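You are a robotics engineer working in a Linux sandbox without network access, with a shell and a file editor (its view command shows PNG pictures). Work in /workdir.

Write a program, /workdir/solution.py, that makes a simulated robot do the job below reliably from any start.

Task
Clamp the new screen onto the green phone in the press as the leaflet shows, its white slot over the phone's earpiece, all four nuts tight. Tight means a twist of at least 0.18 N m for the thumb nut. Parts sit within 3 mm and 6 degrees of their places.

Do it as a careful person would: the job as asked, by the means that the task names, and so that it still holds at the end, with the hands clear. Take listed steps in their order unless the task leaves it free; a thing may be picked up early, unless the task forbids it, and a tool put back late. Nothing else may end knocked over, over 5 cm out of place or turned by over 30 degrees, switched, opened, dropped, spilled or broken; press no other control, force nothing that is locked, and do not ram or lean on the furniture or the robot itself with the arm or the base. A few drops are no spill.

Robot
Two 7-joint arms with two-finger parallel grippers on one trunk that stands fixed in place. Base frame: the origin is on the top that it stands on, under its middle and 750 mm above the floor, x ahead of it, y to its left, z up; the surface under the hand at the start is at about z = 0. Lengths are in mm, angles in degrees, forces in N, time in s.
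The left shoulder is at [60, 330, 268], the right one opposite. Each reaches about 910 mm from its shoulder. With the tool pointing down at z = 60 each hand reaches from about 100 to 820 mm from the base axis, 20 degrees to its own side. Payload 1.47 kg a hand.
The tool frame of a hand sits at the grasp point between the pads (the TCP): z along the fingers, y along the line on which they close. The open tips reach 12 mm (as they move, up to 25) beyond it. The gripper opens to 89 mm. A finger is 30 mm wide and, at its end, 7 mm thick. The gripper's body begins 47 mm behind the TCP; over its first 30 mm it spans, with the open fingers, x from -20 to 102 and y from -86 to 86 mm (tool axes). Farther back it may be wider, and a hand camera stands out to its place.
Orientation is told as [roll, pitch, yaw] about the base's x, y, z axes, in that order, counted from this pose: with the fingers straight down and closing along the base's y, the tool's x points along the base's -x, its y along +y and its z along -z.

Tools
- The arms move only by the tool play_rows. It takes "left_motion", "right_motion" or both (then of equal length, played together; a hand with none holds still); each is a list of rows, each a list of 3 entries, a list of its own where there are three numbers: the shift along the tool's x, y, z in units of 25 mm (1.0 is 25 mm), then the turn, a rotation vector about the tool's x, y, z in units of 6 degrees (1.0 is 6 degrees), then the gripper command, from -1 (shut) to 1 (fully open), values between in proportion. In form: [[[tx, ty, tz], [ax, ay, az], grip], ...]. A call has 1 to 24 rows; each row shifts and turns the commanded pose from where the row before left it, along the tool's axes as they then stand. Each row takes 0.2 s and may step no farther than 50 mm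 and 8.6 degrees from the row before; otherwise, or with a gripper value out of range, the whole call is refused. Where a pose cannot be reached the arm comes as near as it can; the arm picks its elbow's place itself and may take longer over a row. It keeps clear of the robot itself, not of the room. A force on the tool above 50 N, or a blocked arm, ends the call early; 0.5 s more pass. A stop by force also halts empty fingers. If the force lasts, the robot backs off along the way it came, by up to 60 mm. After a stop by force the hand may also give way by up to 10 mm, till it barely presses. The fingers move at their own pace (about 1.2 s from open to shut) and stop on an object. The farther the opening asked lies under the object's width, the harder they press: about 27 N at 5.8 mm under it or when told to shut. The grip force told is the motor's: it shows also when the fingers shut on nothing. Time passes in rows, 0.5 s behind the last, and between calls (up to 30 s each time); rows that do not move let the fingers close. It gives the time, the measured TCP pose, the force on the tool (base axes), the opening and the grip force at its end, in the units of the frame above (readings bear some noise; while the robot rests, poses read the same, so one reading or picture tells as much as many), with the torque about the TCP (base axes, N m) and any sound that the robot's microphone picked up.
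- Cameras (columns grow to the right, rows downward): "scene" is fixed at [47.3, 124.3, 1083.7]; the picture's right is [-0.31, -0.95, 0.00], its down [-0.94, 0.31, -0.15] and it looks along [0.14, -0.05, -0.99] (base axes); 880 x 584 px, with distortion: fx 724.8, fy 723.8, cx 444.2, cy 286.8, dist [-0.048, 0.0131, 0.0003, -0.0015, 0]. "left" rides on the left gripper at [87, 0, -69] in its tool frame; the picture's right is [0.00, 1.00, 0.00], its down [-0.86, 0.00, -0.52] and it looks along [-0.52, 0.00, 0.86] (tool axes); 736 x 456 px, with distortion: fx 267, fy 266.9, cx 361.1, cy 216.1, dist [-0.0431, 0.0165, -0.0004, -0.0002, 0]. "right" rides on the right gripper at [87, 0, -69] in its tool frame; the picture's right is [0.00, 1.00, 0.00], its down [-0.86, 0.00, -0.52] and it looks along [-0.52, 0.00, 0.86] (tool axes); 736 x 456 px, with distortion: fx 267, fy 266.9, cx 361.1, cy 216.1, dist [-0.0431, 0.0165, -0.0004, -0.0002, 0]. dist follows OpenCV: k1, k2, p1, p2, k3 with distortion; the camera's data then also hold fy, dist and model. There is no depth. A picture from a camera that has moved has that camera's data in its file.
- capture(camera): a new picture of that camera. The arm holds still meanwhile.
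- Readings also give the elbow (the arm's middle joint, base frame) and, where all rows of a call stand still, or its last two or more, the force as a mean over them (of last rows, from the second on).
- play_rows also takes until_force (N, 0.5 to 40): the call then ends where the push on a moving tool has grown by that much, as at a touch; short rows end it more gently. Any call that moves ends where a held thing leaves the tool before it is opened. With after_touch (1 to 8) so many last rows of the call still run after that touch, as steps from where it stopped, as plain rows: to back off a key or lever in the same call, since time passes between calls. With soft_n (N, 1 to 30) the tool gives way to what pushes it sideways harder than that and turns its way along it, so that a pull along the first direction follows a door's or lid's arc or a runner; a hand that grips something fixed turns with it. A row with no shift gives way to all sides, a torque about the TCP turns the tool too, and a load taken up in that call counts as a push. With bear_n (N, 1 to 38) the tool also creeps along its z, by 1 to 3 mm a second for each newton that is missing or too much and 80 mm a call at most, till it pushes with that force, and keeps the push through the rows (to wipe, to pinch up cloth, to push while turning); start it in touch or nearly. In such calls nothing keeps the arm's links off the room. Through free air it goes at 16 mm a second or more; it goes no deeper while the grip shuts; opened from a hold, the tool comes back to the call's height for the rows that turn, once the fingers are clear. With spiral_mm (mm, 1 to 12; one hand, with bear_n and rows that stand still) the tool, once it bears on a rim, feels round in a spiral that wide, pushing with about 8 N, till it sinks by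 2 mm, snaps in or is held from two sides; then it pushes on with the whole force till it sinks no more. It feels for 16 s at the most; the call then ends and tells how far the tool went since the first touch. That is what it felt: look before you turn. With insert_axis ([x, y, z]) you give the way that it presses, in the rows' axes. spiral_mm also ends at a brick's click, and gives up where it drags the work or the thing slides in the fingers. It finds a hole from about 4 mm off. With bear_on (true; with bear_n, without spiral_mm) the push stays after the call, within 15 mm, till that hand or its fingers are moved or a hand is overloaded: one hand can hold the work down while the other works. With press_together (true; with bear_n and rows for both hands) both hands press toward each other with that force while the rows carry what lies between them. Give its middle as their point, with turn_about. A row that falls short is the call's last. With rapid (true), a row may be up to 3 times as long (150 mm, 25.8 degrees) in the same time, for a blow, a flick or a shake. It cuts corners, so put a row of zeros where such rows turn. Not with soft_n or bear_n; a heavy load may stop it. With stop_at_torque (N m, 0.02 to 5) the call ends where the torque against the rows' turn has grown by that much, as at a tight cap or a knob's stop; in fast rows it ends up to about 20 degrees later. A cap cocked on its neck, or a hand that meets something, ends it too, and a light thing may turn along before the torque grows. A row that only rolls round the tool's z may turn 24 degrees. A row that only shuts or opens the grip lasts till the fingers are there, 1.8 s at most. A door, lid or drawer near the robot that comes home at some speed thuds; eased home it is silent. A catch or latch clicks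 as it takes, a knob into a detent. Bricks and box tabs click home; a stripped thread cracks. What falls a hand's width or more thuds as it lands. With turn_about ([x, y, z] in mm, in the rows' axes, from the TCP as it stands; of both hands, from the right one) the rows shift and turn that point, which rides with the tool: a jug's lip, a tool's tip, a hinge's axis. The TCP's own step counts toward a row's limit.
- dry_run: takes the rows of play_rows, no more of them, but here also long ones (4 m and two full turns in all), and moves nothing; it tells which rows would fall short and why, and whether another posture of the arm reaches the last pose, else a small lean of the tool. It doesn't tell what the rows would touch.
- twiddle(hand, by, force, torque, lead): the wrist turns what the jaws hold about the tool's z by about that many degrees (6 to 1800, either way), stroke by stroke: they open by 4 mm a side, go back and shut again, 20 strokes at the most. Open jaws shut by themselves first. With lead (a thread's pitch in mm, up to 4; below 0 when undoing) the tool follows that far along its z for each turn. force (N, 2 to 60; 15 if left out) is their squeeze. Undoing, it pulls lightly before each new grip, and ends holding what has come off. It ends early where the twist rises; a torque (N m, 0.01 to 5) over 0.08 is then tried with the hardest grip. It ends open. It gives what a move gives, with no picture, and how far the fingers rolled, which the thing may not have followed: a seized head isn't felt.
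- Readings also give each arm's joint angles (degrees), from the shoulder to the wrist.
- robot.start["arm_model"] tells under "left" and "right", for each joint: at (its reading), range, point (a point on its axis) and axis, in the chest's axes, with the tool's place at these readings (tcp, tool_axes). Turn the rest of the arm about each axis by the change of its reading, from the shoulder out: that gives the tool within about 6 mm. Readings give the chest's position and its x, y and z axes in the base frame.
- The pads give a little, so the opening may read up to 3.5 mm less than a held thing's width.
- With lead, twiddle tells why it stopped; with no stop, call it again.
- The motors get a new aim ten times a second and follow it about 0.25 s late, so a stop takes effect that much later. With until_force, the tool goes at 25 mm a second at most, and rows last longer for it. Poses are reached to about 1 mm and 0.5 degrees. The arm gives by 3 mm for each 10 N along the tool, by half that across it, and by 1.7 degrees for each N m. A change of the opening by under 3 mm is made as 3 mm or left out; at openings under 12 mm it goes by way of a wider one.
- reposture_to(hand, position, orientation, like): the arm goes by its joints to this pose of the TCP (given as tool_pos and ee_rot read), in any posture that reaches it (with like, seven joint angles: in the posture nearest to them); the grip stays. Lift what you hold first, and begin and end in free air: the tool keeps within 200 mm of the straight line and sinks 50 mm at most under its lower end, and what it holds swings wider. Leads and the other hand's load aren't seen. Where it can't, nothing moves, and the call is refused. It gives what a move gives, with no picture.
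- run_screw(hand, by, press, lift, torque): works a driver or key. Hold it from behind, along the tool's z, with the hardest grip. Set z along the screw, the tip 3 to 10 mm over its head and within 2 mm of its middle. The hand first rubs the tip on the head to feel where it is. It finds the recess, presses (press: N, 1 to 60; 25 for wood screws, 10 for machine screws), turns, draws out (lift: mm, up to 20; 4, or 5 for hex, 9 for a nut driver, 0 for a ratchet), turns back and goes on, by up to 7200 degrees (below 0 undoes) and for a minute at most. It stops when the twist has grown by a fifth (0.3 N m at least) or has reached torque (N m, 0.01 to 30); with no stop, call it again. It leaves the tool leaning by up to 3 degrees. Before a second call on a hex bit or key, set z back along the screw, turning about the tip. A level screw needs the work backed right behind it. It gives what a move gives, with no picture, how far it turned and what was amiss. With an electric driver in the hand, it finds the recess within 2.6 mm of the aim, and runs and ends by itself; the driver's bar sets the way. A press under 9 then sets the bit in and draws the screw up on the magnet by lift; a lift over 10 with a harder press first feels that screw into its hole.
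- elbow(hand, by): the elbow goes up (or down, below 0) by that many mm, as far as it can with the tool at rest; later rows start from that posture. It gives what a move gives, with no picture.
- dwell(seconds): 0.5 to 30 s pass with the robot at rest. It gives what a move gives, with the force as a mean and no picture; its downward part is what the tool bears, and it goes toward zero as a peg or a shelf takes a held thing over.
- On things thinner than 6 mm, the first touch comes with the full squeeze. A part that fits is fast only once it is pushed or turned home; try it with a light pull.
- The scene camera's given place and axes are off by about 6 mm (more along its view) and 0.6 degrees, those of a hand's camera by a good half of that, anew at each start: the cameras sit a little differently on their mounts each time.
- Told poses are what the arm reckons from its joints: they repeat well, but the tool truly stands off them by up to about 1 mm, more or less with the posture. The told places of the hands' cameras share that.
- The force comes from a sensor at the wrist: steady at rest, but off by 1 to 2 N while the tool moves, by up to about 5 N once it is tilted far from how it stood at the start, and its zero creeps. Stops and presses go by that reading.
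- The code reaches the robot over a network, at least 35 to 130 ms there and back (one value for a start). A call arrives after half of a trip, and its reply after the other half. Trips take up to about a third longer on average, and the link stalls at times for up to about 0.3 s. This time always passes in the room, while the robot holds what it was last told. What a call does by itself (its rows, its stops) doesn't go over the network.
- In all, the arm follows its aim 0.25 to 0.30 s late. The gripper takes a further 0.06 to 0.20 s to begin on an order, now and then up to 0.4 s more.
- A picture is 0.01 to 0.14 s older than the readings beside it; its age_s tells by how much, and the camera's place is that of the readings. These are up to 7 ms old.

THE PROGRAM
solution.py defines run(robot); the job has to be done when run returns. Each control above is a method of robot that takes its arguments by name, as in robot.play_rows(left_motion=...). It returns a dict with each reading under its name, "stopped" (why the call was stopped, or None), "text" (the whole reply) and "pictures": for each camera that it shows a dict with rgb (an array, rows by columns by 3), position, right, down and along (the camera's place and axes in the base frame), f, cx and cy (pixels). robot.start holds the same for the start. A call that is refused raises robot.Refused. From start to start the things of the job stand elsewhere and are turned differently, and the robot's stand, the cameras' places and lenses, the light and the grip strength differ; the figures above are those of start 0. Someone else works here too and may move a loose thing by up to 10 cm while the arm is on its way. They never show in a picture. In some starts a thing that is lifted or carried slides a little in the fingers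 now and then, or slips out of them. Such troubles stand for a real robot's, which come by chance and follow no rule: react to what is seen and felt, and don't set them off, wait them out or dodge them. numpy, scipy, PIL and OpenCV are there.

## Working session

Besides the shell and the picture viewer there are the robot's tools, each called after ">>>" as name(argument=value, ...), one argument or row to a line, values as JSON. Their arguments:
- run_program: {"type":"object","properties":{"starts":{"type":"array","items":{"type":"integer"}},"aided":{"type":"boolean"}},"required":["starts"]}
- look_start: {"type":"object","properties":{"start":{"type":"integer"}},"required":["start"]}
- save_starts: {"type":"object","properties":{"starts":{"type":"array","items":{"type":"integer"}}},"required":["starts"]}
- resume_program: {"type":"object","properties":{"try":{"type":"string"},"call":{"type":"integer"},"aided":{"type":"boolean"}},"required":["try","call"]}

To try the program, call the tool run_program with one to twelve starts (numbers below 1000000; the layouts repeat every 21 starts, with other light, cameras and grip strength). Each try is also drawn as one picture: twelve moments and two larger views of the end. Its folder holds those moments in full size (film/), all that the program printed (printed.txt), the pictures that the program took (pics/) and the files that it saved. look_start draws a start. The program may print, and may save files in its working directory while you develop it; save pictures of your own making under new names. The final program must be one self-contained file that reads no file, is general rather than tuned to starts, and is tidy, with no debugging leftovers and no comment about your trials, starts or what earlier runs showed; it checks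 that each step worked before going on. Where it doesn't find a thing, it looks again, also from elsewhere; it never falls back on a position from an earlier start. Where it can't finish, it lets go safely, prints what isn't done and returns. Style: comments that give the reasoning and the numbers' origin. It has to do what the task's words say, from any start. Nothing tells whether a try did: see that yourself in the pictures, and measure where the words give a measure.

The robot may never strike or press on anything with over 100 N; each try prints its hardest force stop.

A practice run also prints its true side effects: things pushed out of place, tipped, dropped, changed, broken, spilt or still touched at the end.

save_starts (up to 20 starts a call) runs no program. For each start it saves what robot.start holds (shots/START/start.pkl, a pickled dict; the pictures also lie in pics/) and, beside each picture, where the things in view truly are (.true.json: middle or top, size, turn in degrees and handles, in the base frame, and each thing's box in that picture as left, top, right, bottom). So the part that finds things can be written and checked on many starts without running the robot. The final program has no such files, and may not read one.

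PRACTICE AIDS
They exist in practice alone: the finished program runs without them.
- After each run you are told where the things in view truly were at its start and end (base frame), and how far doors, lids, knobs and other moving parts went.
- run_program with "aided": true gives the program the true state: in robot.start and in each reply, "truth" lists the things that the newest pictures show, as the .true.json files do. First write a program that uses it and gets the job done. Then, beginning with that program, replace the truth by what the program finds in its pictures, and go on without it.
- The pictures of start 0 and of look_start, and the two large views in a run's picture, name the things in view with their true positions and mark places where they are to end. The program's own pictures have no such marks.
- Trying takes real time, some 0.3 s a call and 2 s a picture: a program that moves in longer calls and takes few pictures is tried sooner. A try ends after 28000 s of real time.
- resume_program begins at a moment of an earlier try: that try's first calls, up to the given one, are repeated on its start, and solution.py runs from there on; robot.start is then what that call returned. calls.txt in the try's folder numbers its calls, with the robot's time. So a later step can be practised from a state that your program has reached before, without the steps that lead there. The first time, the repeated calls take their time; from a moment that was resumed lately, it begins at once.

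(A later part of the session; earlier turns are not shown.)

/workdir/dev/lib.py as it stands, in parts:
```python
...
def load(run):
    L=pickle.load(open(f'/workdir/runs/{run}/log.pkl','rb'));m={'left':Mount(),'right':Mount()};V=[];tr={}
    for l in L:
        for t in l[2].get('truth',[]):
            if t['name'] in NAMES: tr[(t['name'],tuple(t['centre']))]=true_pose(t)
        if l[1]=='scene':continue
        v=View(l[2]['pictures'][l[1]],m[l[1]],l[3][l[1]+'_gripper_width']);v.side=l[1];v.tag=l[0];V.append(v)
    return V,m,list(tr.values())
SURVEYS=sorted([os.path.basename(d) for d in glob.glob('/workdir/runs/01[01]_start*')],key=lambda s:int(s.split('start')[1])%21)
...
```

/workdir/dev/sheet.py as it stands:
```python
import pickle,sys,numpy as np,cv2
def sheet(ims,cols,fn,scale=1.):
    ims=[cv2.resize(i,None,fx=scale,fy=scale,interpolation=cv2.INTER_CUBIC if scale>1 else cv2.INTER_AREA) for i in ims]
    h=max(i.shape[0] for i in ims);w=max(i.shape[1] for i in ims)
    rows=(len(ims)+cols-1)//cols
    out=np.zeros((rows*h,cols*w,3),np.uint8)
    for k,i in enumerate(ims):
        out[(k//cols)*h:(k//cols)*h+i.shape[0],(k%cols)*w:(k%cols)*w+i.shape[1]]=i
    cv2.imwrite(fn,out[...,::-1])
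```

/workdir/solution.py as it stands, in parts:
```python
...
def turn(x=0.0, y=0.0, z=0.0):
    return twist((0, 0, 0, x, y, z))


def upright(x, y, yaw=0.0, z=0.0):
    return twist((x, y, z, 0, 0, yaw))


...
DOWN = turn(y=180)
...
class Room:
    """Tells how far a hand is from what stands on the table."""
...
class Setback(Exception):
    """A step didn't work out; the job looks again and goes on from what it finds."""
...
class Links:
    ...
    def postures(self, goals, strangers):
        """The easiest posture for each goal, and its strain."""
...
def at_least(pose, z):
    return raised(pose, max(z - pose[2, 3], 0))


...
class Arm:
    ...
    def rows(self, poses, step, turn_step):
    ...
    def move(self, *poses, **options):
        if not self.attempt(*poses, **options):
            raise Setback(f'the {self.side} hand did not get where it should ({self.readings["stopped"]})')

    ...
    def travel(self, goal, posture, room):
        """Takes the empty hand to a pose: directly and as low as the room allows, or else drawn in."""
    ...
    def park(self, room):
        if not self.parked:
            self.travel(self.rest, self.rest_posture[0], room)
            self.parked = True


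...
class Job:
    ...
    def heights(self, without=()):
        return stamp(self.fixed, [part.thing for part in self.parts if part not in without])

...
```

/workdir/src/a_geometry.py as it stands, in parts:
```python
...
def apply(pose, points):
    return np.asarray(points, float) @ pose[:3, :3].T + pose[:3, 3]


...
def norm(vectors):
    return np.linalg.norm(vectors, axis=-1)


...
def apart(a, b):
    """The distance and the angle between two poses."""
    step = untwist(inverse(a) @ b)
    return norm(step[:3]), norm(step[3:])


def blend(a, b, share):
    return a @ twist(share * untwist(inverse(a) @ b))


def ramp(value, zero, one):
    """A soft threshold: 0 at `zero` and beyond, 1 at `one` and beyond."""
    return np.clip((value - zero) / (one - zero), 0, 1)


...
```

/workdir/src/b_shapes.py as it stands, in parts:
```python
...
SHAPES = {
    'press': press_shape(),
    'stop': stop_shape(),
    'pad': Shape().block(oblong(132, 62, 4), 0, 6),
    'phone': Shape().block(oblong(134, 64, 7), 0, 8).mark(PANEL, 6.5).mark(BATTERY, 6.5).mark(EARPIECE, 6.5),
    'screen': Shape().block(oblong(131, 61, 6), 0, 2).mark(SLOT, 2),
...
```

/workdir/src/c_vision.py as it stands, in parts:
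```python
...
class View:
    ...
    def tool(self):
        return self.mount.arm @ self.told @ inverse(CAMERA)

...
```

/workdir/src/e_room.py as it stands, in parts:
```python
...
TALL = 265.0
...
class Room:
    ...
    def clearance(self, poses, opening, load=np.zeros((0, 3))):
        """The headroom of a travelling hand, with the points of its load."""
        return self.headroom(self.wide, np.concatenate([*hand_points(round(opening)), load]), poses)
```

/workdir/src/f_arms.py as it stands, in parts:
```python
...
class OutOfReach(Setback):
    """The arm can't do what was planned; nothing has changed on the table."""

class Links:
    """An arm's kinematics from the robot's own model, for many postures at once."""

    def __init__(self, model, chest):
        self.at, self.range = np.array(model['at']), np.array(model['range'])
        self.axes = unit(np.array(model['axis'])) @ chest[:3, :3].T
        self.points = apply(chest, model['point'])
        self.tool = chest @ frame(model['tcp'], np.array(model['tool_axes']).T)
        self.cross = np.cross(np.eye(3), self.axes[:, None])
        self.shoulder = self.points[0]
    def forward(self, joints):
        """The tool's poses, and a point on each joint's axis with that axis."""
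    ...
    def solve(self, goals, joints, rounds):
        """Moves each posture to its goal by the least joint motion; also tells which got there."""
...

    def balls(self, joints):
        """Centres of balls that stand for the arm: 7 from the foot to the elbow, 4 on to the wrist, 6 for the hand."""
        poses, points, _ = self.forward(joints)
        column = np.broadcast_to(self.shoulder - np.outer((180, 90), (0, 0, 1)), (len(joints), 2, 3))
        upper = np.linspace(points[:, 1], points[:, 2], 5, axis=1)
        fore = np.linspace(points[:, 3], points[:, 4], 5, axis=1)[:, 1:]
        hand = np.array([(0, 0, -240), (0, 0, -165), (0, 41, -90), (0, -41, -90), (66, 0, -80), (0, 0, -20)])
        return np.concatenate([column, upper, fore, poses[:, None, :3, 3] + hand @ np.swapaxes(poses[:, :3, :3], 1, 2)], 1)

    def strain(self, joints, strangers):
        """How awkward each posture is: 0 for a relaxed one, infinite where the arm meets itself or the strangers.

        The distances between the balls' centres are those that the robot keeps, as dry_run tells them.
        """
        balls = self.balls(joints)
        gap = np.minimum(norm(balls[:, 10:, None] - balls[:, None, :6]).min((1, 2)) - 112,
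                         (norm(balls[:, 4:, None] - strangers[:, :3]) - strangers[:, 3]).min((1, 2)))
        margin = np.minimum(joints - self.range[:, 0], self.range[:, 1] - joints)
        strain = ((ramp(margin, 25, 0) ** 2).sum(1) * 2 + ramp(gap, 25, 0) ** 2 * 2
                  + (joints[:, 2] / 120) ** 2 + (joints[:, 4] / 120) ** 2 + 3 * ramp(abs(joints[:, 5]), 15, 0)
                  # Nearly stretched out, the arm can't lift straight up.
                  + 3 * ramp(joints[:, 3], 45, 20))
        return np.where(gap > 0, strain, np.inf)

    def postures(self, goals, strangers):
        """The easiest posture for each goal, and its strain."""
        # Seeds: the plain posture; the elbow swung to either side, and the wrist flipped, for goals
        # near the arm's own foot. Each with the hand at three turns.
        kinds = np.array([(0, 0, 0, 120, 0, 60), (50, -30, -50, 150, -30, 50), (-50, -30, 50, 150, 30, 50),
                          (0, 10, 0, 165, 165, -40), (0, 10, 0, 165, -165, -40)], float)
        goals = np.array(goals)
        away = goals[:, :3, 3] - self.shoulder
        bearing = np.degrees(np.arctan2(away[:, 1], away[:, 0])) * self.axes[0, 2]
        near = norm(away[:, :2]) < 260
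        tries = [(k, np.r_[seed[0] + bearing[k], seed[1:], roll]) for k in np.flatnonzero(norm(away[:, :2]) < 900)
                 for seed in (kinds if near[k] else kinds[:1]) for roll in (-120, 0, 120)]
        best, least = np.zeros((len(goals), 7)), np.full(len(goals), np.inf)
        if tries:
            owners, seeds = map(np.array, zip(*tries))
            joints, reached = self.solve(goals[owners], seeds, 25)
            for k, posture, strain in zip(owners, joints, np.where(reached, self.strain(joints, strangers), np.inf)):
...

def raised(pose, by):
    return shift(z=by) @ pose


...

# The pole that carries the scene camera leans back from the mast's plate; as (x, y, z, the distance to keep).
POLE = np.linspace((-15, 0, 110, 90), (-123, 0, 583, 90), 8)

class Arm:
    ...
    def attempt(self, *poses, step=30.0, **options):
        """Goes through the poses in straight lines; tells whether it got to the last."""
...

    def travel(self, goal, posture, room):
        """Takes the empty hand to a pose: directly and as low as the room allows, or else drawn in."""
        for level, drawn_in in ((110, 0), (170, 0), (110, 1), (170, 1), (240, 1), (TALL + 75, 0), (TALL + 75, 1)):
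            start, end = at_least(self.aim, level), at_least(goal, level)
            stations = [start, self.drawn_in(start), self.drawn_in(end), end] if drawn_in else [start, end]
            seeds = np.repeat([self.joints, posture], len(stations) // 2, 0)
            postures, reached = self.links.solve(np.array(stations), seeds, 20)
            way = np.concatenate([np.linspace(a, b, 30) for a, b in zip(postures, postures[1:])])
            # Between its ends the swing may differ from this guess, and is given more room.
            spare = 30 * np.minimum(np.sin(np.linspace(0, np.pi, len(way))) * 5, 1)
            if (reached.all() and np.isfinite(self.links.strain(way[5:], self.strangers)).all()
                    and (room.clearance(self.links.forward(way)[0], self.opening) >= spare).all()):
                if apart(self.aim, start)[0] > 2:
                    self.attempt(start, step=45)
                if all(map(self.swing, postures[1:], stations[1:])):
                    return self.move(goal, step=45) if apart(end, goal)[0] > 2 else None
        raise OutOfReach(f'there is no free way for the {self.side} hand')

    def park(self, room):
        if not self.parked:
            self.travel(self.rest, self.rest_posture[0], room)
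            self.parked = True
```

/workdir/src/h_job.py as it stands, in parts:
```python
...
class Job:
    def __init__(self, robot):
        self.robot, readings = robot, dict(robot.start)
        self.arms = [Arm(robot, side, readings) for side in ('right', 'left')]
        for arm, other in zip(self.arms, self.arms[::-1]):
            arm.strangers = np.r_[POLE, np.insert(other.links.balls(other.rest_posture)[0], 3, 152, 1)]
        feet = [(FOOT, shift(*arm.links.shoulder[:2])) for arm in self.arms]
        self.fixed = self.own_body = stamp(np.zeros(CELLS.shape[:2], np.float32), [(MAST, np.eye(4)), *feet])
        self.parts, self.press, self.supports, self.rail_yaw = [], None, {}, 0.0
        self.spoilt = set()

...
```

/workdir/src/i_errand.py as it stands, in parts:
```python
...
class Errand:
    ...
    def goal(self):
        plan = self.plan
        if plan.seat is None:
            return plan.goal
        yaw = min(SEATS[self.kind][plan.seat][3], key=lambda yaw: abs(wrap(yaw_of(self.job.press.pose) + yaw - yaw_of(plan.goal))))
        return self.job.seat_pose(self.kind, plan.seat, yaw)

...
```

```bash
cd /workdir; ls -la dev/e*.py; cat dev/e7.py; cat dev/t11.py; cat > /tmp/a.py <<'E'
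import sys; sys.path.insert(0,'/workdir/dev')
from lib import *
out=[]
for run in SURVEYS:
    V,m,tr=load(run) if 0 else (None,None,pickle.load(open('/workdir/dev/found.pkl','rb'))[run][1])
    for k,p in tr:
        c=apply(p,np.concatenate(SHAPES[k].corners).mean(0))
        for s in (1,-1):
            r=norm(c[:2]-(60,330*s))
            if r<190: out.append((round(r),k,run[9:],c[:2].round().tolist()))
        if norm(c[:2])<130: out.append((round(norm(c[:2])),'MAST '+k,run[9:],c[:2].round().tolist()))
for o in sorted(out): print(*o,end=' | ')
E
python3 /tmp/a.py
```

```text
-rw-r--r-- 1 agent agent  496 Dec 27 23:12 dev/e1.py
-rw-r--r-- 1 agent agent 1657 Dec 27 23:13 dev/e2.py
-rw-r--r-- 1 agent agent 1612 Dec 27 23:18 dev/e3.py
-rw-r--r-- 1 agent agent  929 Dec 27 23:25 dev/e4.py
-rw-r--r-- 1 agent agent  741 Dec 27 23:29 dev/e5.py
-rw-r--r-- 1 agent agent 2055 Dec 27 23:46 dev/e6.py
-rw-r--r-- 1 agent agent 1203 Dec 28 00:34 dev/e7.py

def run(robot):
    job=Job(robot);R,L=job.arms;room=Room(job.heights());out=[]
    def go(a,g): a.travel(g,a.links.postures([g],a.strangers)[0][0],room)
    def dry(a,ps):
        try: return robot.dry_run(**{a.side+'_motion':a.rows(ps,1e3,1e3)})['text']
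        except robot.Refused as e: return 'REF '+str(e)
    L.park(room)
    for yaw in range(0,360,45):
        try: go(R,upright(380,100,yaw,140)@DOWN)
        except Setback as e: out.append(('skip',yaw,str(e)));continue
        for r in (120,150,180,210):
            for b in (-90,-50,-10):
                for z in (25,110,340):
                    p=upright(60+r*np.cos(np.radians(b)),330+r*np.sin(np.radians(b)),yaw,z)@DOWN
                    out.append(('R',r,b,z,yaw,dry(R,[at_least(p,110),p]),R.joints))
    R.park(room)
    for yaw in range(0,360,30):
        try: go(L,upright(390,330,yaw,110)@DOWN)
        except Setback as e: out.append(('skip',yaw,str(e)));continue
        for r in (100,125,150,175,200,225,250):
            for z in (25,100):
                p=upright(60+r,330,yaw,z)@DOWN
                out.append(('L',r,0,z,yaw,dry(L,[at_least(p,100),p]),L.joints))
    import pickle;pickle.dump(out,open('out.pkl','wb'))
from lib import *
import time
from multiprocessing import Pool
class R:
    def __init__(s,n): s.start=pickle.load(open(f'/workdir/shots/{n}/start.pkl','rb'))
def go(run):
    cv2.setNumThreads(1)
    V,m,p=loadfound(run);j=Job(R(int(run.split('start')[1])));j.map_table(V,p);t=time.time();o=run[9:]+':'
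    for kind in SEATS:
        n=0
        while j.loose(kind):
            pl=j.choose_plan(kind);n+=1
            if pl is None or n>10: o+=f' FAIL {kind}{[q.pose[:2,3].round() for q in j.loose(kind)]}';[setattr(q,'seat',0) for q in j.loose(kind)];break
            for a in j.arms:a.parked=a is not pl.arm
            if pl.seat is None or pl.cost>3.5: o+=f' {"RELAY" if pl.seat is None else ""} {kind}{pl.part.pose[:2,3].round()}{pl.arm.side[0]} c{pl.cost:.1f} lean{lean_of(pl.grasp.tool):.0f}'+(f' q5:{pl.posture[4]:.0f}' if pl.cost>3.5 else '')
            else: o+=pl.arm.side[0]
            pl.part.pose=pl.goal;pl.part.seat=pl.seat
    return o+f' t{time.time()-t:.0f}'
if __name__=='__main__':
    np.set_printoptions(precision=0,formatter={'float':lambda v:'%d'%v})
    runs=[SURVEYS[int(a)] for a in sys.argv[1:]] or SURVEYS
    for r in Pool(2).imap(go,runs):print(r)
86 MAST nut 18 [43.0, 74.0] | 89 bar 7 [149.0, 338.0] | 93 stop 20 [152.0, 346.0] | 96 MAST stop 17 [96.0, -6.0] | 97 MAST stop 6 [97.0, -3.0] | 99 stop 10 [158.0, 313.0] | 99 stop 17 [46.0, 232.0] | 103 MAST nut 22 [82.0, 63.0] | 104 MAST nut 9 [96.0, 41.0] | 105 MAST nut 5 [77.0, 71.0] | 105 stop 2 [158.0, 293.0] | 108 stop 9 [163.0, 297.0] | 110 MAST nut 10 [65.0, 90.0] | 110 stop 16 [148.0, 263.0] | 111 MAST nut 19 [104.0, -39.0] | 116 stop 8 [175.0, 346.0] | 117 stop 14 [126.0, 234.0] | 119 MAST nut 3 [117.0, 18.0] | 119 stop 20 [170.0, 287.0] | 120 bar 8 [84.0, 212.0] | 121 bar 8 [123.0, 433.0] | 124 MAST nut 7 [64.0, 106.0] | 127 MAST stop 19 [97.0, 81.0] | 127 bar 22 [68.0, 204.0] | 128 MAST stop 16 [97.0, 84.0] | 128 stop 17 [172.0, 269.0] | 129 stop 4 [114.0, 447.0] | 130 stop 15 [186.0, 361.0] | 132 stop 22 [180.0, 387.0] | 133 stop 10 [175.0, 263.0] | 135 stop 18 [195.0, 332.0] | 137 bar 13 [153.0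, 229.0] | 137 stop 18 [68.0, 194.0] | 137 stop 21 [190.0, 285.0] | 138 bar 4 [143.0, 219.0] | 138 stop 3 [192.0, 289.0] | 138 stop 4 [188.0, 279.0] | 141 nut 19 [143.0, 216.0] | 142 phone 11 [187.0, 268.0] | 142 stop 33 [187.0, -266.0] | 145 nut 20 [89.0, -187.0] | 145 stop 18 [162.0, 227.0] | 147 stop 6 [182.0, -247.0] | 152 stop 10 [158.0, 446.0] | 158 bar 3 [130.0, 188.0] | 158 bar 5 [178.0, 225.0] | 158 stop 5 [179.0, 433.0] | 159 nut 7 [166.0, 211.0] | 160 stop 4 [216.0, 364.0] | 161 stop 2 [220.0, 349.0] | 162 phone 20 [159.0, 458.0] | 163 bar 15 [178.0, 217.0] | 165 bar 18 [168.0, 454.0] | 166 phone 17 [179.0, 446.0] | 168 stop 22 [179.0, 449.0] | 168 stop 7 [224.0, 369.0] | 169 stop 14 [226.0, 366.0] | 169 stop 18 [104.0, 493.0] | 170 stop 15 [72.0, 160.0] | 174 nut 21 [188.0, -212.0] | 174 stop 4 [70.0, 156.0] | 178 nut 16 [169.0, 190.0] | 179 stop 6 [109.0, -158.0] | 180 bar 11 [83.0, -152.0] | 180 phone 33 [197.0, 213.0] | 184 nut 13 [50.0, 146.0] | 184 stop 19 [238.0, 379.0] | 184 stop 21 [205.0, 217.0] | 184 washer 33 [242.0, -297.0] | 187 phone 21 [204.0, 449.0] | 187 stop 33 [246.0, -349.0] | 
```

```bash
cd /workdir; cat > dev/e8.py <<'E'

def run(robot):
    job=Job(robot);R,L=job.arms;room=Room(job.heights());out=[]
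    for a in job.arms: a.move(at_least(a.aim,340))
    def go(a,g):
        q,s=a.links.postures([g],a.strangers)
        if s[0]==np.inf: raise Setback('no posture')
        a.travel(g,q[0],room)
    def dry(a,ps):
        try: return robot.dry_run(**{a.side+'_motion':a.rows(ps,1e3,1e3)})['text']
        except robot.Refused as e: return 'REF '+str(e)
    def pose(r,b,z,lean,az,roll):
        # wrist leans toward bearing b+az
        return upright(60+r*np.cos(np.radians(b)),330+r*np.sin(np.radians(b)),b+az,z)@turn(y=lean)@turn(z=roll)@DOWN
    for a,other,b in ((L,R,0),(R,L,-40)):
        other.park(room)
        for lean,az in [(0,0)]+[(l,z) for l in (15,30,45,60,72) for z in (0,-45,-90)]:
            for roll in (0,90,180,270):
                if lean>40 and roll==180: continue
                try: go(a,pose(260,b if a is L else -70,360,lean,az if a is L else az+30,roll))
                except Setback as e: out.append(('skip',a.side,lean,az,roll,str(e)));continue
                rs=list(range(260,50,-10))
                ps=[pose(260,b,360,lean,az,roll)]+[pose(r,b,25,lean,az,roll) for r in rs]
                out.append(('line',a.side,lean,az,roll,ps,dry(a,ps),a.joints))
                for r in (80,100,120,140,160):
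                    p=pose(r,b,25,lean,az,roll)
                    out.append(('one',a.side,lean,az,roll,r,p,dry(a,[ps[0],ps[1],p]),a.joints))
    import pickle;pickle.dump(out,open('out.pkl','wb'))
E
cat src/*.py dev/e8.py | grep -v '^ *note(' > solution.py
```

```text
(no output)
```

>>> run_program(
  starts=[0],
  aided=true,
)

```text
start 0: the program ran to its end; ended at 460 s after 782 calls; force stops 0; side effects: none; picture: runs/023_start0/film.png
truly, at the start (base frame, mm): press base middle [397.0, 226.0, 32.0], turned -5.0 degrees; corner stop middle [88.0, 110.0, 10.0], turned 123.0 degrees; corner stop middle [187.0, 290.0, 10.0], turned -121.0 degrees; corner stop middle [317.0, 479.0, 10.0], turned -166.0 degrees; corner stop middle [203.0, 222.0, 10.0], turned -112.0 degrees; silicone pad middle [440.0, 57.0, 3.0], turned -71.0 degrees; screenless phone middle [202.0, 449.0, 4.0], turned -115.0 degrees; new screen middle [354.0, 380.0, 13.0], turned -90.0 degrees; press plate middle [504.0, 427.0, 5.0], turned 178.0 degrees; clamp bar middle [287.0, 52.0, 6.0], turned 159.0 degrees; clamp bar middle [160.0, -99.0, 6.0], turned 131.0 degrees; thick washer middle [242.0, -97.0, 12.0], turned -90.0 degrees; thick washer middle [292.0, -97.0, 12.0], turned -90.0 degrees; thick washer middle [342.0, -97.0, 12.0], turned -90.0 degrees; thick washer middle [392.0, -97.0, 12.0], turned -90.0 degrees; thumb nut middle [451.0, -81.0, 8.0], turned 16.0 degrees
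truly, at the end (base frame, mm): press base middle [397.0, 226.0, 32.0], turned -5.0 degrees; corner stop middle [88.0, 110.0, 10.0], turned 123.0 degrees; corner stop middle [187.0, 290.0, 10.0], turned -121.0 degrees; corner stop middle [317.0, 479.0, 10.0], turned -166.0 degrees; corner stop middle [203.0, 222.0, 10.0], turned -112.0 degrees; silicone pad middle [440.0, 57.0, 3.0], turned -71.0 degrees; screenless phone middle [202.0, 449.0, 4.0], turned -115.0 degrees; new screen middle [354.0, 380.0, 13.0], turned -90.0 degrees; press plate middle [504.0, 427.0, 5.0], turned 178.0 degrees; clamp bar middle [287.0, 52.0, 6.0], turned 159.0 degrees; clamp bar middle [160.0, -99.0, 6.0], turned 131.0 degrees; thick washer middle [242.0, -97.0, 12.0], turned -90.0 degrees; thick washer middle [292.0, -97.0, 12.0], turned -90.0 degrees; thick washer middle [342.0, -97.0, 12.0], turned -90.0 degrees; thick washer middle [392.0, -97.0, 12.0], turned -90.0 degrees; thumb nut middle [451.0, -81.0, 8.0], turned 16.0 degrees
```

```bash
cd /workdir; cat > /tmp/a.py <<'E'
import pickle,re,collections
o=pickle.load(open('runs/023_start0/out.pkl','rb'))
rs=[0]+list(range(260,50,-10))
one=collections.defaultdict(str);why=collections.Counter()
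for e in o:
    if e[0]=='one':
        t=e[7]; one[e[1:5]]+= 'Y' if 'short' not in t else 'p' if 'another posture of the arm reaches' in t and 'no other' not in t else 'l' if 'lean' in t else '-'
        why[re.sub(r'[-\d.]+(, )?','',t)]+=1
for w,c in why.most_common(): print(c,w[:200])
cur=None
for e in o:
    if e[0] in('line','skip'):
        if e[1:4]!=cur: cur=e[1:4];print();print(*cur,end=': ')
        if e[0]=='skip': print(f'[{e[4]}] skip',end='  ');continue
        m=re.search(r'row (\d+)',e[6]); print(f'[{e[4]}]',rs[int(m.group(1))-1] if m else 'ok',one[e[1:5]],end='  ')
E
python3 /tmp/a.py
```

```text
207 every row is in reach
80 left hand would fall short: row  (row : the arm would meet the robot's body; short by  mm and  degrees; no clear posture reaches the last pose from here)
70 right hand would fall short: row  (row : the arm would meet the robot's body; short by  mm and  degrees; no clear posture reaches the last pose from here)
60 left hand would fall short: row  (row : the arm would meet the robot's body; short by  mm and  degrees; no clear posture reaches the last pose from here; it does with the tool turned by [] degrees abo
47 right hand would fall short: row  (row : the arm would meet the robot's body; short by  mm and  degrees; no clear posture reaches the last pose from here; it does with the tool turned by [] degrees ab
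16 left hand would fall short: row  (row : joint  at its end ( is at the shoulder); short by  mm and  degrees; no clear posture reaches the last pose from here)
12 right hand would fall short: row  (row : the arm would meet the other arm; short by  mm and  degrees; no clear posture reaches the last pose from here; it does with the tool turned by [] degrees about
10 left hand would fall short: row  (row : joint  at its end ( is at the shoulder); short by  mm and  degrees; no clear posture reaches the last pose from here; it does with the tool turned by [] degrees
9 right hand would fall short: row  (row : the arm would meet the robot's body; short by  mm and  degrees; another posture of the arm reaches the last pose)
8 right hand would fall short: row  (row : the arm would meet the other arm; short by  mm and  degrees; no clear posture reaches the last pose from here)
8 right hand would fall short: row  (row : joint  at its end ( is at the shoulder); short by  mm and  degrees; no clear posture reaches the last pose from here)
5 right hand would fall short: row  (row : joint  at its end ( is at the shoulder); short by  mm and  degrees; no clear posture reaches the last pose from here; it does with the tool turned by [] degree
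4 right hand would fall short: row  (row : joint  at its end ( is at the shoulder); short by  mm and  degrees; another posture of the arm reaches the last pose)
3 left hand would fall short: row  (row : joint  at its end ( is at the shoulder); short by  mm and  degrees; another posture of the arm reaches the last pose)
1 left hand would fall short: row  (row : the arm would meet the robot's body; short by  mm and  degrees; another posture of the arm reaches the last pose)

left 0 0: [0] 200 -----  [90] 170 -----  [180] 170 ---pp  [270] 170 -----  
left 15 0: [0] 170 ----p  [90] 140 ----Y  [180] 110 --YYY  [270] 140 ----Y  
left 15 -45: [0] 130 ---YY  [90] 120 ---YY  [180] 120 ---YY  [270] 120 ---YY  
left 15 -90: [0] 160 -----  [90] 170 -----  [180] 160 -----  [270] 150 ---pY  
left 30 0: [0] 130 ---YY  [90] 130 ---YY  [180] 70 YYYYY  [270] 130 ---YY  
left 30 -45: [0] 120 ---YY  [90] 120 ---YY  [180] 120 --YYY  [270] 120 ---YY  
left 30 -90: [0] 160 -----  [90] 170 -----  [180] 160 -----  [270] 110 --YYY  
left 45 0: [0] 90 -YYYY  [90] 120 ---YY  [270] 120 ---YY  
left 45 -45: [0] 110 --YYY  [90] 120 ---YY  [270] 120 ---YY  
left 45 -90: [0] 150 ----Y  [90] 160 -----  [270] 110 --YYY  
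left 60 0: [0] 80 YYYYY  [90] 110 --YYY  [270] 110 --YYY  
left 60 -45: [0] 120 ---YY  [90] 110 --YYY  [270] 110 --YYY  
left 60 -90: [0] 140 ----Y  [90] 150 ----Y  [270] 90 -YYYY  
left 72 0: [0] 80 -YYYY  [90] 100 --YYY  [270] 100 --YYY  
left 72 -45: [0] 120 ---YY  [90] 110 --YYY  [270] 110 --YYY  
left 72 -90: [0] 140 ----Y  [90] 140 ----Y  [270] 90 -YYYY  
right 0 0: [0] skip  [90] 170 -----  [180] 170 -----  [270] 170 -----  
right 15 0: [0] 140 ----Y  [90] 140 ---YY  [180] 100 --YYY  [270] 130 ---YY  
right 15 -45: [0] 110 --YYY  [90] 120 ---YY  [180] 110 --YYY  [270] 120 ---YY  
right 15 -90: [0] 160 -----  [90] skip  [180] 160 -----  [270] 120 ---YY  
right 30 0: [0] 110 --YYY  [90] 200 ---pp  [180] 80 -YYYY  [270] 130 ---YY  
right 30 -45: [0] 100 --YYY  [90] 120 ---YY  [180] 110 --YYY  [270] 120 ---YY  
right 30 -90: [0] 150 ----Y  [90] 160 -----  [180] 150 ----Y  [270] 100 --YYY  
right 45 0: [0] 80 -YYYY  [90] 150 ---pY  [270] 120 ---YY  
right 45 -45: [0] 100 --YYY  [90] 120 ---YY  [270] 120 --YYY  
right 45 -90: [0] 140 ----Y  [90] 150 ----Y  [270] 170 -pppp  
right 60 0: [0] 80 -YYYY  [90] 120 --pYY  [270] 110 --YYY  
right 60 -45: [0] 110 --YYY  [90] 110 --YYY  [270] 110 --YYY  
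right 60 -90: [0] 130 ---YY  [90] 130 ---YY  [270] 240 -pppp  
right 72 0: [0] 80 -YYYY  [90] 110 --YYY  [270] 100 --YYY  
right 72 -45: [0] 110 --YYY  [90] 100 --YYY  [270] 100 --YYY  
right 72 -90: [0] 210 -----  [90] 210 -----  [270] 210 -p---  
```

```bash
cd /workdir; cat > /tmp/a.py <<'E'
import sys; sys.path.insert(0,'/workdir/dev')
from lib import *
import re
class R: start=pickle.load(open('/workdir/shots/0/start.pkl','rb'))
job=Job(R);A={a.side:a for a in job.arms}
o=pickle.load(open('runs/023_start0/out.pkl','rb'))
ok=[];bad=[]
for e in o:
    if e[0]!='line':continue
    a=A[e[1]];ps=e[5];m=re.search(r'row (\d+)',e[6]);n=int(m.group(1))-1 if m else len(ps)
    q=e[7][None];Q=[]
    for p in [blend(ps[0],ps[1],s) for s in np.linspace(0,1,8)][:-1]: q,_=a.links.solve(p[None],q,6)
    for p in ps[1:n+1]: q,r=a.links.solve(p[None],q,6);Q.append(q[0])
    ok+=[(e[1:5],a,x) for x in Q[:n-1]]
    if m and "robot's body" in e[6]: bad.append((e[1:5],a,Q[-1],260-10*(n-1)))
hand=np.array([(0,0,0),(0,0,-20),(0,0,-47),(0,0,-90),(0,0,-130),(0,0,-165),(0,0,-200),(0,0,-240),(0,0,-270),(0,41,-60),(0,41,-90),(0,45,0),(66,0,-80),(87,0,-70)],float)
def D(a,q):
    P,pts,_=a.links.forward(q[None]);B=a.links.balls(q[None])[0]
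    def d(X): return np.hypot(norm(X[:,:2]-(60,330)),np.maximum(X[:,2]-268,0))
    return np.r_[np.minimum(d(apply(P[0],hand)),d(apply(P[0],hand*(1,-1,1)))),d(B[7:11])]
names=[str(h.astype(int)) for h in hand]+['f1','f2','f3','f4']
O=np.array([D(a,q) for _,a,q in ok]);rad=O.min(0)
print(dict(zip(names,rad.round())))
for t,a,q,r in bad:
    g=D(a,q)-rad;k=np.argsort(g)[:2];print(*t,r,[(names[i],round(g[i])) for i in k]) if g[k[0]]>-1 else None
import collections
print(collections.Counter(names[(D(a,q)-rad).argmin()] for t,a,q,r in bad))
print(A['left'].links.points, A['left'].links.tool[:3,3])
E
python3 /tmp/a.py
```

```text
{'[0 0 0]': np.float64(86.0), '[  0   0 -20]': np.float64(96.0), '[  0   0 -47]': np.float64(108.0), '[  0   0 -90]': np.float64(119.0), '[   0    0 -130]': np.float64(128.0), '[   0    0 -165]': np.float64(137.0), '[   0    0 -200]': np.float64(140.0), '[   0    0 -240]': np.float64(144.0), '[   0    0 -270]': np.float64(149.0), '[  0  41 -60]': np.float64(105.0), '[  0  41 -90]': np.float64(110.0), '[ 0 45  0]': np.float64(84.0), '[ 66   0 -80]': np.float64(95.0), '[ 87   0 -70]': np.float64(78.0), 'f1': np.float64(206.0), 'f2': np.float64(149.0), 'f3': np.float64(124.0), 'f4': np.float64(149.0)}
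left 0 0 0 200 [('f4', 0), ('f3', 2)]
left 15 0 0 170 [('f1', 19), ('f2', 21)]
left 15 0 90 140 [('f4', 0), ('f3', 2)]
left 15 0 270 140 [('f4', 0), ('f3', 2)]
left 15 -90 0 160 [('f4', 0), ('f3', 2)]
left 15 -90 90 170 [('f4', 0), ('f3', 2)]
left 15 -90 180 160 [('f4', 0), ('f3', 2)]
left 30 0 0 130 [('[ 87   0 -70]', 12), ('[ 66   0 -80]', 18)]
left 30 0 90 130 [('[ 0 45  0]', 7), ('[  0  41 -60]', 20)]
left 30 0 270 130 [('[ 0 45  0]', 7), ('[  0  41 -60]', 20)]
left 30 -45 0 120 [('[ 0 45  0]', 9), ('f4', 10)]
left 30 -45 90 120 [('f4', 10), ('f3', 10)]
left 30 -45 180 120 [('[ 0 45  0]', 9), ('f4', 10)]
left 30 -45 270 120 [('f4', 9), ('f3', 10)]
left 30 -90 0 160 [('f4', 0), ('f3', 2)]
left 30 -90 90 170 [('f4', 7), ('f3', 8)]
left 30 -90 180 160 [('f4', 0), ('f3', 2)]
left 45 0 0 90 [('[ 87   0 -70]', 0), ('[0 0 0]', 4)]
left 45 0 90 120 [('[ 0 45  0]', 4), ('[  0  41 -60]', 29)]
left 45 0 270 120 [('[ 0 45  0]', 4), ('[  0  41 -60]', 29)]
left 45 -45 0 110 [('[ 0 45  0]', 2), ('[  0  41 -60]', 23)]
left 45 -45 90 120 [('[ 0 45  0]', 16), ('[  0  41 -60]', 25)]
left 45 -45 270 120 [('[ 0 45  0]', 16), ('[  0  41 -60]', 25)]
left 45 -90 0 150 [('[  0  41 -60]', 12), ('[  0  41 -90]', 16)]
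left 45 -90 90 160 [('[ 87   0 -70]', 10), ('[ 66   0 -80]', 15)]
left 45 -90 270 110 [('f4', 3), ('f3', 5)]
left 60 0 90 110 [('[ 0 45  0]', 3), ('[0 0 0]', 24)]
left 60 0 270 110 [('[ 0 45  0]', 3), ('[0 0 0]', 24)]
left 60 -45 0 120 [('[ 0 45  0]', 9), ('[0 0 0]', 34)]
left 60 -45 90 110 [('[ 0 45  0]', 11), ('[0 0 0]', 24)]
left 60 -45 270 110 [('[ 0 45  0]', 11), ('[0 0 0]', 24)]
left 60 -90 0 140 [('[  0  41 -60]', 7), ('[ 0 45  0]', 11)]
left 60 -90 90 150 [('[ 87   0 -70]', 9), ('[ 66   0 -80]', 14)]
left 72 0 90 100 [('[ 0 45  0]', 2), ('[0 0 0]', 14)]
left 72 0 270 100 [('[ 0 45  0]', 2), ('[0 0 0]', 14)]
left 72 -45 0 120 [('[ 0 45  0]', 9), ('[0 0 0]', 34)]
left 72 -45 90 110 [('[ 0 45  0]', 16), ('[0 0 0]', 24)]
left 72 -45 270 110 [('[ 0 45  0]', 16), ('[0 0 0]', 24)]
left 72 -90 0 140 [('[  0  41 -60]', 9), ('[ 0 45  0]', 11)]
left 72 -90 90 140 [('[ 87   0 -70]', 7), ('[ 66   0 -80]', 12)]
right 15 0 90 140 [('[  0  41 -60]', 11), ('[ 0 45  0]', 12)]
right 15 0 270 130 [('[  0  41 -60]', 1), ('[ 0 45  0]', 2)]
right 15 -90 0 160 [('[  0  41 -90]', 11), ('[  0  41 -60]', 15)]
right 15 -90 180 160 [('[  0  41 -90]', 11), ('[  0  41 -60]', 15)]
right 30 0 270 130 [('[ 0 45  0]', 7), ('[  0  41 -60]', 20)]
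right 30 -45 90 120 [('[  0  41 -60]', 11), ('[ 0 45  0]', 12)]
right 30 -45 180 110 [('[ 0 45  0]', 0), ('[  0  41 -60]', 9)]
right 30 -45 270 120 [('[  0  41 -60]', 11), ('[ 0 45  0]', 12)]
right 30 -90 0 150 [('[  0  41 -90]', 8), ('[  0  41 -60]', 8)]
right 30 -90 90 160 [('[ 87   0 -70]', 3), ('[ 66   0 -80]', 8)]
right 30 -90 180 150 [('[  0  41 -90]', 8), ('[  0  41 -60]', 8)]
right 45 0 270 120 [('[ 0 45  0]', 4), ('[  0  41 -60]', 29)]
right 45 -45 270 120 [('[ 0 45  0]', 85), ('[0 0 0]', 105)]
right 45 -90 0 140 [('[  0  41 -60]', 3), ('[  0  41 -90]', 7)]
right 45 -90 90 150 [('[ 87   0 -70]', 2), ('[ 66   0 -80]', 7)]
right 45 -90 270 170 [('[  0   0 -90]', 63), ('[  0  41 -90]', 63)]
right 60 0 270 110 [('[ 0 45  0]', 3), ('[0 0 0]', 24)]
right 60 -45 0 110 [('[ 0 45  0]', 0), ('[0 0 0]', 24)]
right 60 -45 90 110 [('[ 0 45  0]', 84), ('[0 0 0]', 94)]
right 60 -45 270 110 [('[ 0 45  0]', 11), ('[0 0 0]', 24)]
right 60 -90 270 240 [('[  0   0 -90]', 133), ('[  0   0 -47]', 135)]
right 72 0 270 100 [('[ 0 45  0]', 2), ('[0 0 0]', 14)]
right 72 -45 0 110 [('[ 0 45  0]', 0), ('[0 0 0]', 24)]
right 72 -45 90 100 [('[ 0 45  0]', 6), ('[0 0 0]', 14)]
right 72 -45 270 100 [('[ 0 45  0]', 57), ('[0 0 0]', 64)]
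right 72 -90 0 210 [('[  0  41 -60]', 74), ('[  0  41 -90]', 79)]
right 72 -90 90 210 [('[ 87   0 -70]', 62), ('[ 66   0 -80]', 68)]
right 72 -90 270 210 [('[  0   0 -47]', 107), ('[  0   0 -90]', 108)]
Counter({'[ 0 45  0]': 33, 'f4': 12, '[ 87   0 -70]': 12, '[  0  41 -60]': 12, '[  0  41 -90]': 7, '[0 0 0]': 4, 'f1': 3, '[  0   0 -47]': 2, '[  0   0 -90]': 2, '[ 66   0 -80]': 1, '[  0   0 -20]': 1})
[[ 60.1 329.9 267.7]
 [ 60.1 329.9 267.7]
 [  4.7 557.8 443.3]
 [ 47.9 546.9 471.1]
 [338.5 367.8 553.5]
 [338.5 367.8 553.5]
 [397.2 319.5 456.5]] [397.2 319.6 306.7]
```

```bash
cd /workdir
python3 - <<'E'
import re
p='/workdir/src/f_arms.py';s=open(p).read()
a=s.index('    def balls(self, joints):');b=s.index('def raised(')
s=s[:a]+'''    def balls(self, joints):
        """The centres of the balls that stand for the arm; see RADII."""
        poses, points, _ = self.forward(joints)
        column = np.broadcast_to(self.shoulder - np.outer((180, 90), (0, 0, 1)), (len(joints), 2, 3))
        upper = np.linspace(points[:, 1], points[:, 2], 5, axis=1)
        fore = np.linspace(points[:, 3], points[:, 4], 5, axis=1)[:, 1:]
        hand = poses[:, None, :3, 3] + HAND_BALLS @ np.swapaxes(poses[:, :3, :3], 1, 2)
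        return np.concatenate([column, upper, fore, hand], 1)

    def gap(self, joints, strangers):
        """How far each posture keeps the arm from itself and from the strangers, which are balls too."""
        balls = self.balls(joints)
        own = norm(balls[:, 9:, None] - balls[:, None, :6]) - RADII[9:, None] - RADII[:6]
        other = norm(balls[:, 4:, None] - strangers[:, :3]) - RADII[4:, None] - strangers[:, 3]
        return np.minimum(own.min((1, 2)), other.min((1, 2)))

    def strain(self, joints, strangers):
        """How awkward each posture is: 0 for a relaxed one, infinite for one that isn't clear."""
        gap = self.gap(joints, strangers)
        margin = np.minimum(joints - self.range[:, 0], self.range[:, 1] - joints)
        strain = ((ramp(margin, 25, 0) ** 2).sum(1) * 2 + ramp(gap, 25, 0) ** 2 * 5
                  + (joints[:, 2] / 90) ** 2 + (joints[:, 4] / 120) ** 2 + 3 * ramp(joints[:, 5], 15, 0)
                  # Nearly stretched out, the arm can't lift straight up.
                  + 3 * ramp(joints[:, 3], 45, 20))
        return np.where(gap > 0, strain, np.inf)

    def postures(self, goals, strangers):
        """The easiest posture for each goal, and its strain."""
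        # Seeds: the plain posture and, for goals near the arm's own foot, the elbow swung to either
        # side; each with the hand at three turns.
        kinds = np.array([(0, 0, 0, 120, 0, 60), (30, -25, -30, 160, -20, 45), (-30, -25, 30, 160, 20, 45)], float)
        goals = np.array(goals)
        away = goals[:, :3, 3] - self.shoulder
        bearing = np.degrees(np.arctan2(away[:, 1], away[:, 0])) * self.axes[0, 2]
        near = norm(away[:, :2]) < 260
        tries = [(k, np.r_[seed[0] + bearing[k], seed[1:], roll]) for k in np.flatnonzero(norm(away[:, :2]) < 900)
                 for seed in (kinds if near[k] else kinds[:1]) for roll in (-120, 0, 120)]
        best, least = np.zeros((len(goals), 7)), np.full(len(goals), np.inf)
        if tries:
            owners, seeds = map(np.array, zip(*tries))
            joints, reached = self.solve(goals[owners], seeds, 25)
            for k, posture, strain in zip(owners, joints, np.where(reached, self.strain(joints, strangers), np.inf)):
                if strain < least[k]:
                    best[k], least[k] = posture, strain
        return best, least


'''+s[b:]
s=s.replace('''class Links:
''','''# Balls that stand for an arm: 2 for its column, 5 from the shoulder to the elbow, 4 on to the wrist, and
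# 7 in the tool frame for the hand. Their radii give the distances that the robot keeps, as dry_run tells them.
HAND_BALLS = np.array([(0, 0, -240), (0, 0, -165), (0, 41, -75), (0, -41, -75), (87, 0, -70), (0, 22, 0), (0, -22, 0)])
RADII = np.array([63, 63, 63, 55, 55, 60, 65, 65, 65, 62, 80, 82, 75, 48, 48, 22, 25, 25])


class Links:
''',1)
s=s.replace('''# The pole that carries the scene camera leans back from the mast's plate; as (x, y, z, the distance to keep).
POLE = np.linspace((-15, 0, 110, 90), (-123, 0, 583, 90), 8)''','''# The pole that carries the scene camera leans back from the mast's plate; as balls (x, y, z, radius).
POLE = np.linspace((-15, 0, 110, 40), (-123, 0, 583, 40), 10)''')
a=s.index('    def travel(self');b=s.index('    def park(')
s=s[:a]+'''    def routes(self, goal, posture, room):
        """Free ways to over a goal, as (poses, postures): direct and low ones first, then high and drawn-in ones."""
        for first, last, drawn_in in ((110, 110, 0), (170, 110, 0), (170, 170, 0), (110, 110, 1), (170, 170, 1),
                                      (240, 240, 1), (TALL + 75, TALL + 75, 0), (TALL + 75, 110, 1), (110, TALL + 75, 1)):
            start, end = at_least(self.aim, first), at_least(goal, last)
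            stations = [start, self.drawn_in(start), self.drawn_in(end), end] if drawn_in else [start, end]
            seeds = np.repeat([self.joints, posture], len(stations) // 2, 0)
            postures, reached = self.links.solve(np.array(stations), seeds, 20)
            way = np.concatenate([np.linspace(a, b, 30) for a, b in zip(postures, postures[1:])])
            # Between its ends the swing may differ from this guess, and is given more room.
            spare = np.minimum(np.sin(np.linspace(0, np.pi, len(way))) * 5, 1)
            if (reached.all() and (self.links.gap(way, self.strangers) > 15 * spare - 15).all()
                    and (room.clearance(self.links.forward(way)[0], self.opening) >= 30 * spare).all()):
                yield stations, postures

    def travel(self, goal, posture, room):
        """Takes the empty hand to a pose. A way that the robot gives up is planned anew from where it ended."""
        for skip in range(3):
            for stations, postures in itertools.islice(self.routes(goal, posture, room), skip, skip + 1):
                if apart(self.aim, stations[0])[0] > 2:
                    self.attempt(stations[0], step=45)
                if all(map(self.swing, postures[1:], stations[1:])) and (
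                        apart(stations[-1], goal)[0] < 2 or self.attempt(goal, step=45)):
                    return
        raise OutOfReach(f'there is no free way for the {self.side} hand')

'''+s[b:]
open(p,'w').write(s)
p='/workdir/src/h_job.py';s=open(p).read()
s=s.replace("np.insert(other.links.balls(other.rest_posture)[0], 3, 152, 1)","np.c_[other.links.balls(other.rest_posture)[0], RADII]")
open(p,'w').write(s)
p='/workdir/dev/t11.py';s=open(p).read()
s=s.replace("            for a in j.arms:a.parked=a is not pl.arm\n","""            for a in j.arms:
                if a is not pl.arm and not a.parked:
                    if not next(a.routes(a.rest,a.rest_posture[0],Room(j.heights())),None): o+=' NOPARK '
                    setq(a,a.rest,a.rest_posture[0])
                a.parked=a is not pl.arm
            a=pl.arm;a.readings[a.side+'_gripper_width']=pl.opening
            if not next(a.routes(raised(pl.part.pose@pl.grasp.tool,75),pl.posture,Room(j.heights())),None): o+=f' NOWAY{kind}{pl.part.pose[:2,3]}{a.side[0]} '
            e=at_least(pl.goal@pl.grasp.tool,110);setq(a,e,a.links.postures([e],a.strangers)[0][0])
""").replace("def go(run):","def setq(a,p,q): a.aim=p;a.readings[a.side+'_joint angles']=q\ndef go(run):").replace("q5:{pl.posture[4]:.0f}","q3:{pl.posture[2]:.0f}")
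open(p,'w').write(s)
E
export OMP_NUM_THREADS=1; time python3 dev/t11.py
```

```text
21:rrl RELAY stop[191 279]r c3.3 lean15rr RELAY phone[204 449]l c3.1 lean15lllllllllllll t6
22:ll RELAY stop[186 388]l c4.5 lean30 q3:0l FAIL stop[array([174, 444])]lllll RELAY bar[68 204]r c5.2 lean30 q3:7llllrrl RELAY nut[377 -67]l c2.1 lean15l RELAY nut[82 63]r c2.2 lean15r t16
2:rlr RELAY stop[154 287]l c6.0 lean30 q3:53lllllllllrlllrl t6
3:rl RELAY stop[188 284]r c3.8 lean15 q3:5l RELAY stop[190 467]l c2.7 lean15lllllr RELAY bar[343 -13]r c2.5 lean15lllrlllrl t7
4: NOWAYstop[74 161]r r RELAY stop[222 362]l c4.9 lean15 q3:67l RELAY stop[190 285]r c3.6 lean15 q3:1l RELAY stop[107 448]l c5.2 lean30 q3:-1l RELAY pad[375 156]r c6.0 lean15 q3:1lllll RELAY bar[143 219]r c2.6 lean15  bar[328 248]l c3.8 lean0 q3:-2llllllll t9
5:lll RELAY stop[174 437]l c4.3 lean30 q3:-5ll RELAY phone[103 526]l c2.4 lean15llll RELAY bar[178 225]r c4.0 lean15 q3:-1  bar[328 246]l c3.6 lean0 q3:0llrlll RELAY nut[77 71]r c2.7 lean15r RELAY nut[537 137]r c1.8 lean15l t8
6:rl RELAY stop[181 -254]l c2.4 lean15l RELAY stop[91 -4]l c7.4 lean45 q3:-7ll FAIL phone[array([275, 272])]lllllllllllr t6
7:lr  stop[225 464]l c5.8 lean0 q3:-59 RELAY stop[227 374]r c2.8 lean0llllll RELAY bar[149 338]l c9.8 lean30 q3:48llllllll RELAY nut[166 211]r c1.8 lean0l t7
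8:rrl RELAY stop[169 346]r c4.9 lean30 q3:9lllll RELAY bar[84 212]r c4.9 lean30 q3:7r FAIL bar[array([123, 433])]rrrlllrr t35
9:rrr RELAY stop[168 293]r c4.7 lean15 q3:5ll  phone[190 500]l c4.6 lean0 q3:66llllllrrrrr RELAY nut[96 41]r c1.7 lean15r t6
10:  stop[152 529]l c4.1 lean0 q3:61 RELAY stop[179 268]l c4.9 lean30 q3:-53l RELAY stop[160 307]r c6.8 lean45 q3:14l RELAY stop[152 446]l c5.8 lean15 q3:-66lllllllllrlllr  nut[65 90]l c3.7 lean0 q3:36 t7
11:llr RELAY stop[126 -4]r c2.3 lean15rr  phone[187 268]r c5.6 lean0 q3:1rllllllllllr t6
33:lll FAIL stop[array([191, -271])] NOWAYpad[464 -210]l lrlllllllllll RELAY nut[388 -411]r c1.3 lean0l t22
13:rrl RELAY stop[236 453]l c3.1 lean15r NOWAYpad[466 174]r rllll RELAY bar[153 229]r c3.6 lean15 q3:9rrrrllrr RELAY nut[50 146]r c2.0 lean15l t10
14:rrl RELAY stop[130 228]r c4.8 lean30 q3:8ll RELAY phone[283 486]l c10.4 lean15 q3:68lllrlllllllll t6
15:rl NOWAYstop[67 155]r   stop[68 155]r c4.2 lean0 q3:-11 RELAY stop[180 358]r c2.6 lean15l FAIL pad[array([469, 69])]llllrrrrllllr t6
16:rr  stop[90 83]l c3.7 lean0 q3:1 RELAY stop[144 269]r c4.3 lean15 q3:3ll RELAY phone[156 508]l c2.9 lean15lllllllllllrl t6
17:r RELAY stop[102 -9]r c5.5 lean30 q3:-5r RELAY stop[166 269]r c4.0 lean30 q3:15r NOWAYstop[42 226]r  RELAY stop[42 227]r c5.8 lean15 q3:-1rr RELAY phone[179 446]l c4.3 lean15 q3:-55llllrrrrrrrrr t7
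18:  stop[158 221]r c5.0 lean0 q3:0 RELAY stop[74 198]r c3.6 lean15 q3:13r RELAY stop[98 496]l c4.0 lean15 q3:55l FAIL stop[array([201, 329])]lllll RELAY bar[168 454]l c3.5 lean30lllr  washer[242 104]l c3.8 lean0 q3:-0rll RELAY nut[43 74]r c3.3 lean15l t8
19:lr  stop[93 86]l c3.5 lean0 q3:41 RELAY stop[232 382]l c4.9 lean30 q3:20lllllllllrrr RELAY nut[104 -39]r c1.9 lean15r RELAY nut[143 216]r c1.9 lean15r RELAY nut[603 14]r c2.0 lean15l t10
20:rr RELAY stop[170 294]r c2.7 lean15r RELAY stop[147 342]r c4.2 lean30 q3:6rr NOWAYphone[158 458]l  RELAY phone[159 458]l c8.7 lean0 q3:-104llllllllllll RELAY nut[89 -187]l c2.0 lean15l t7
real	2m2.523s
user	3m50.460s
sys	0m9.569s
```

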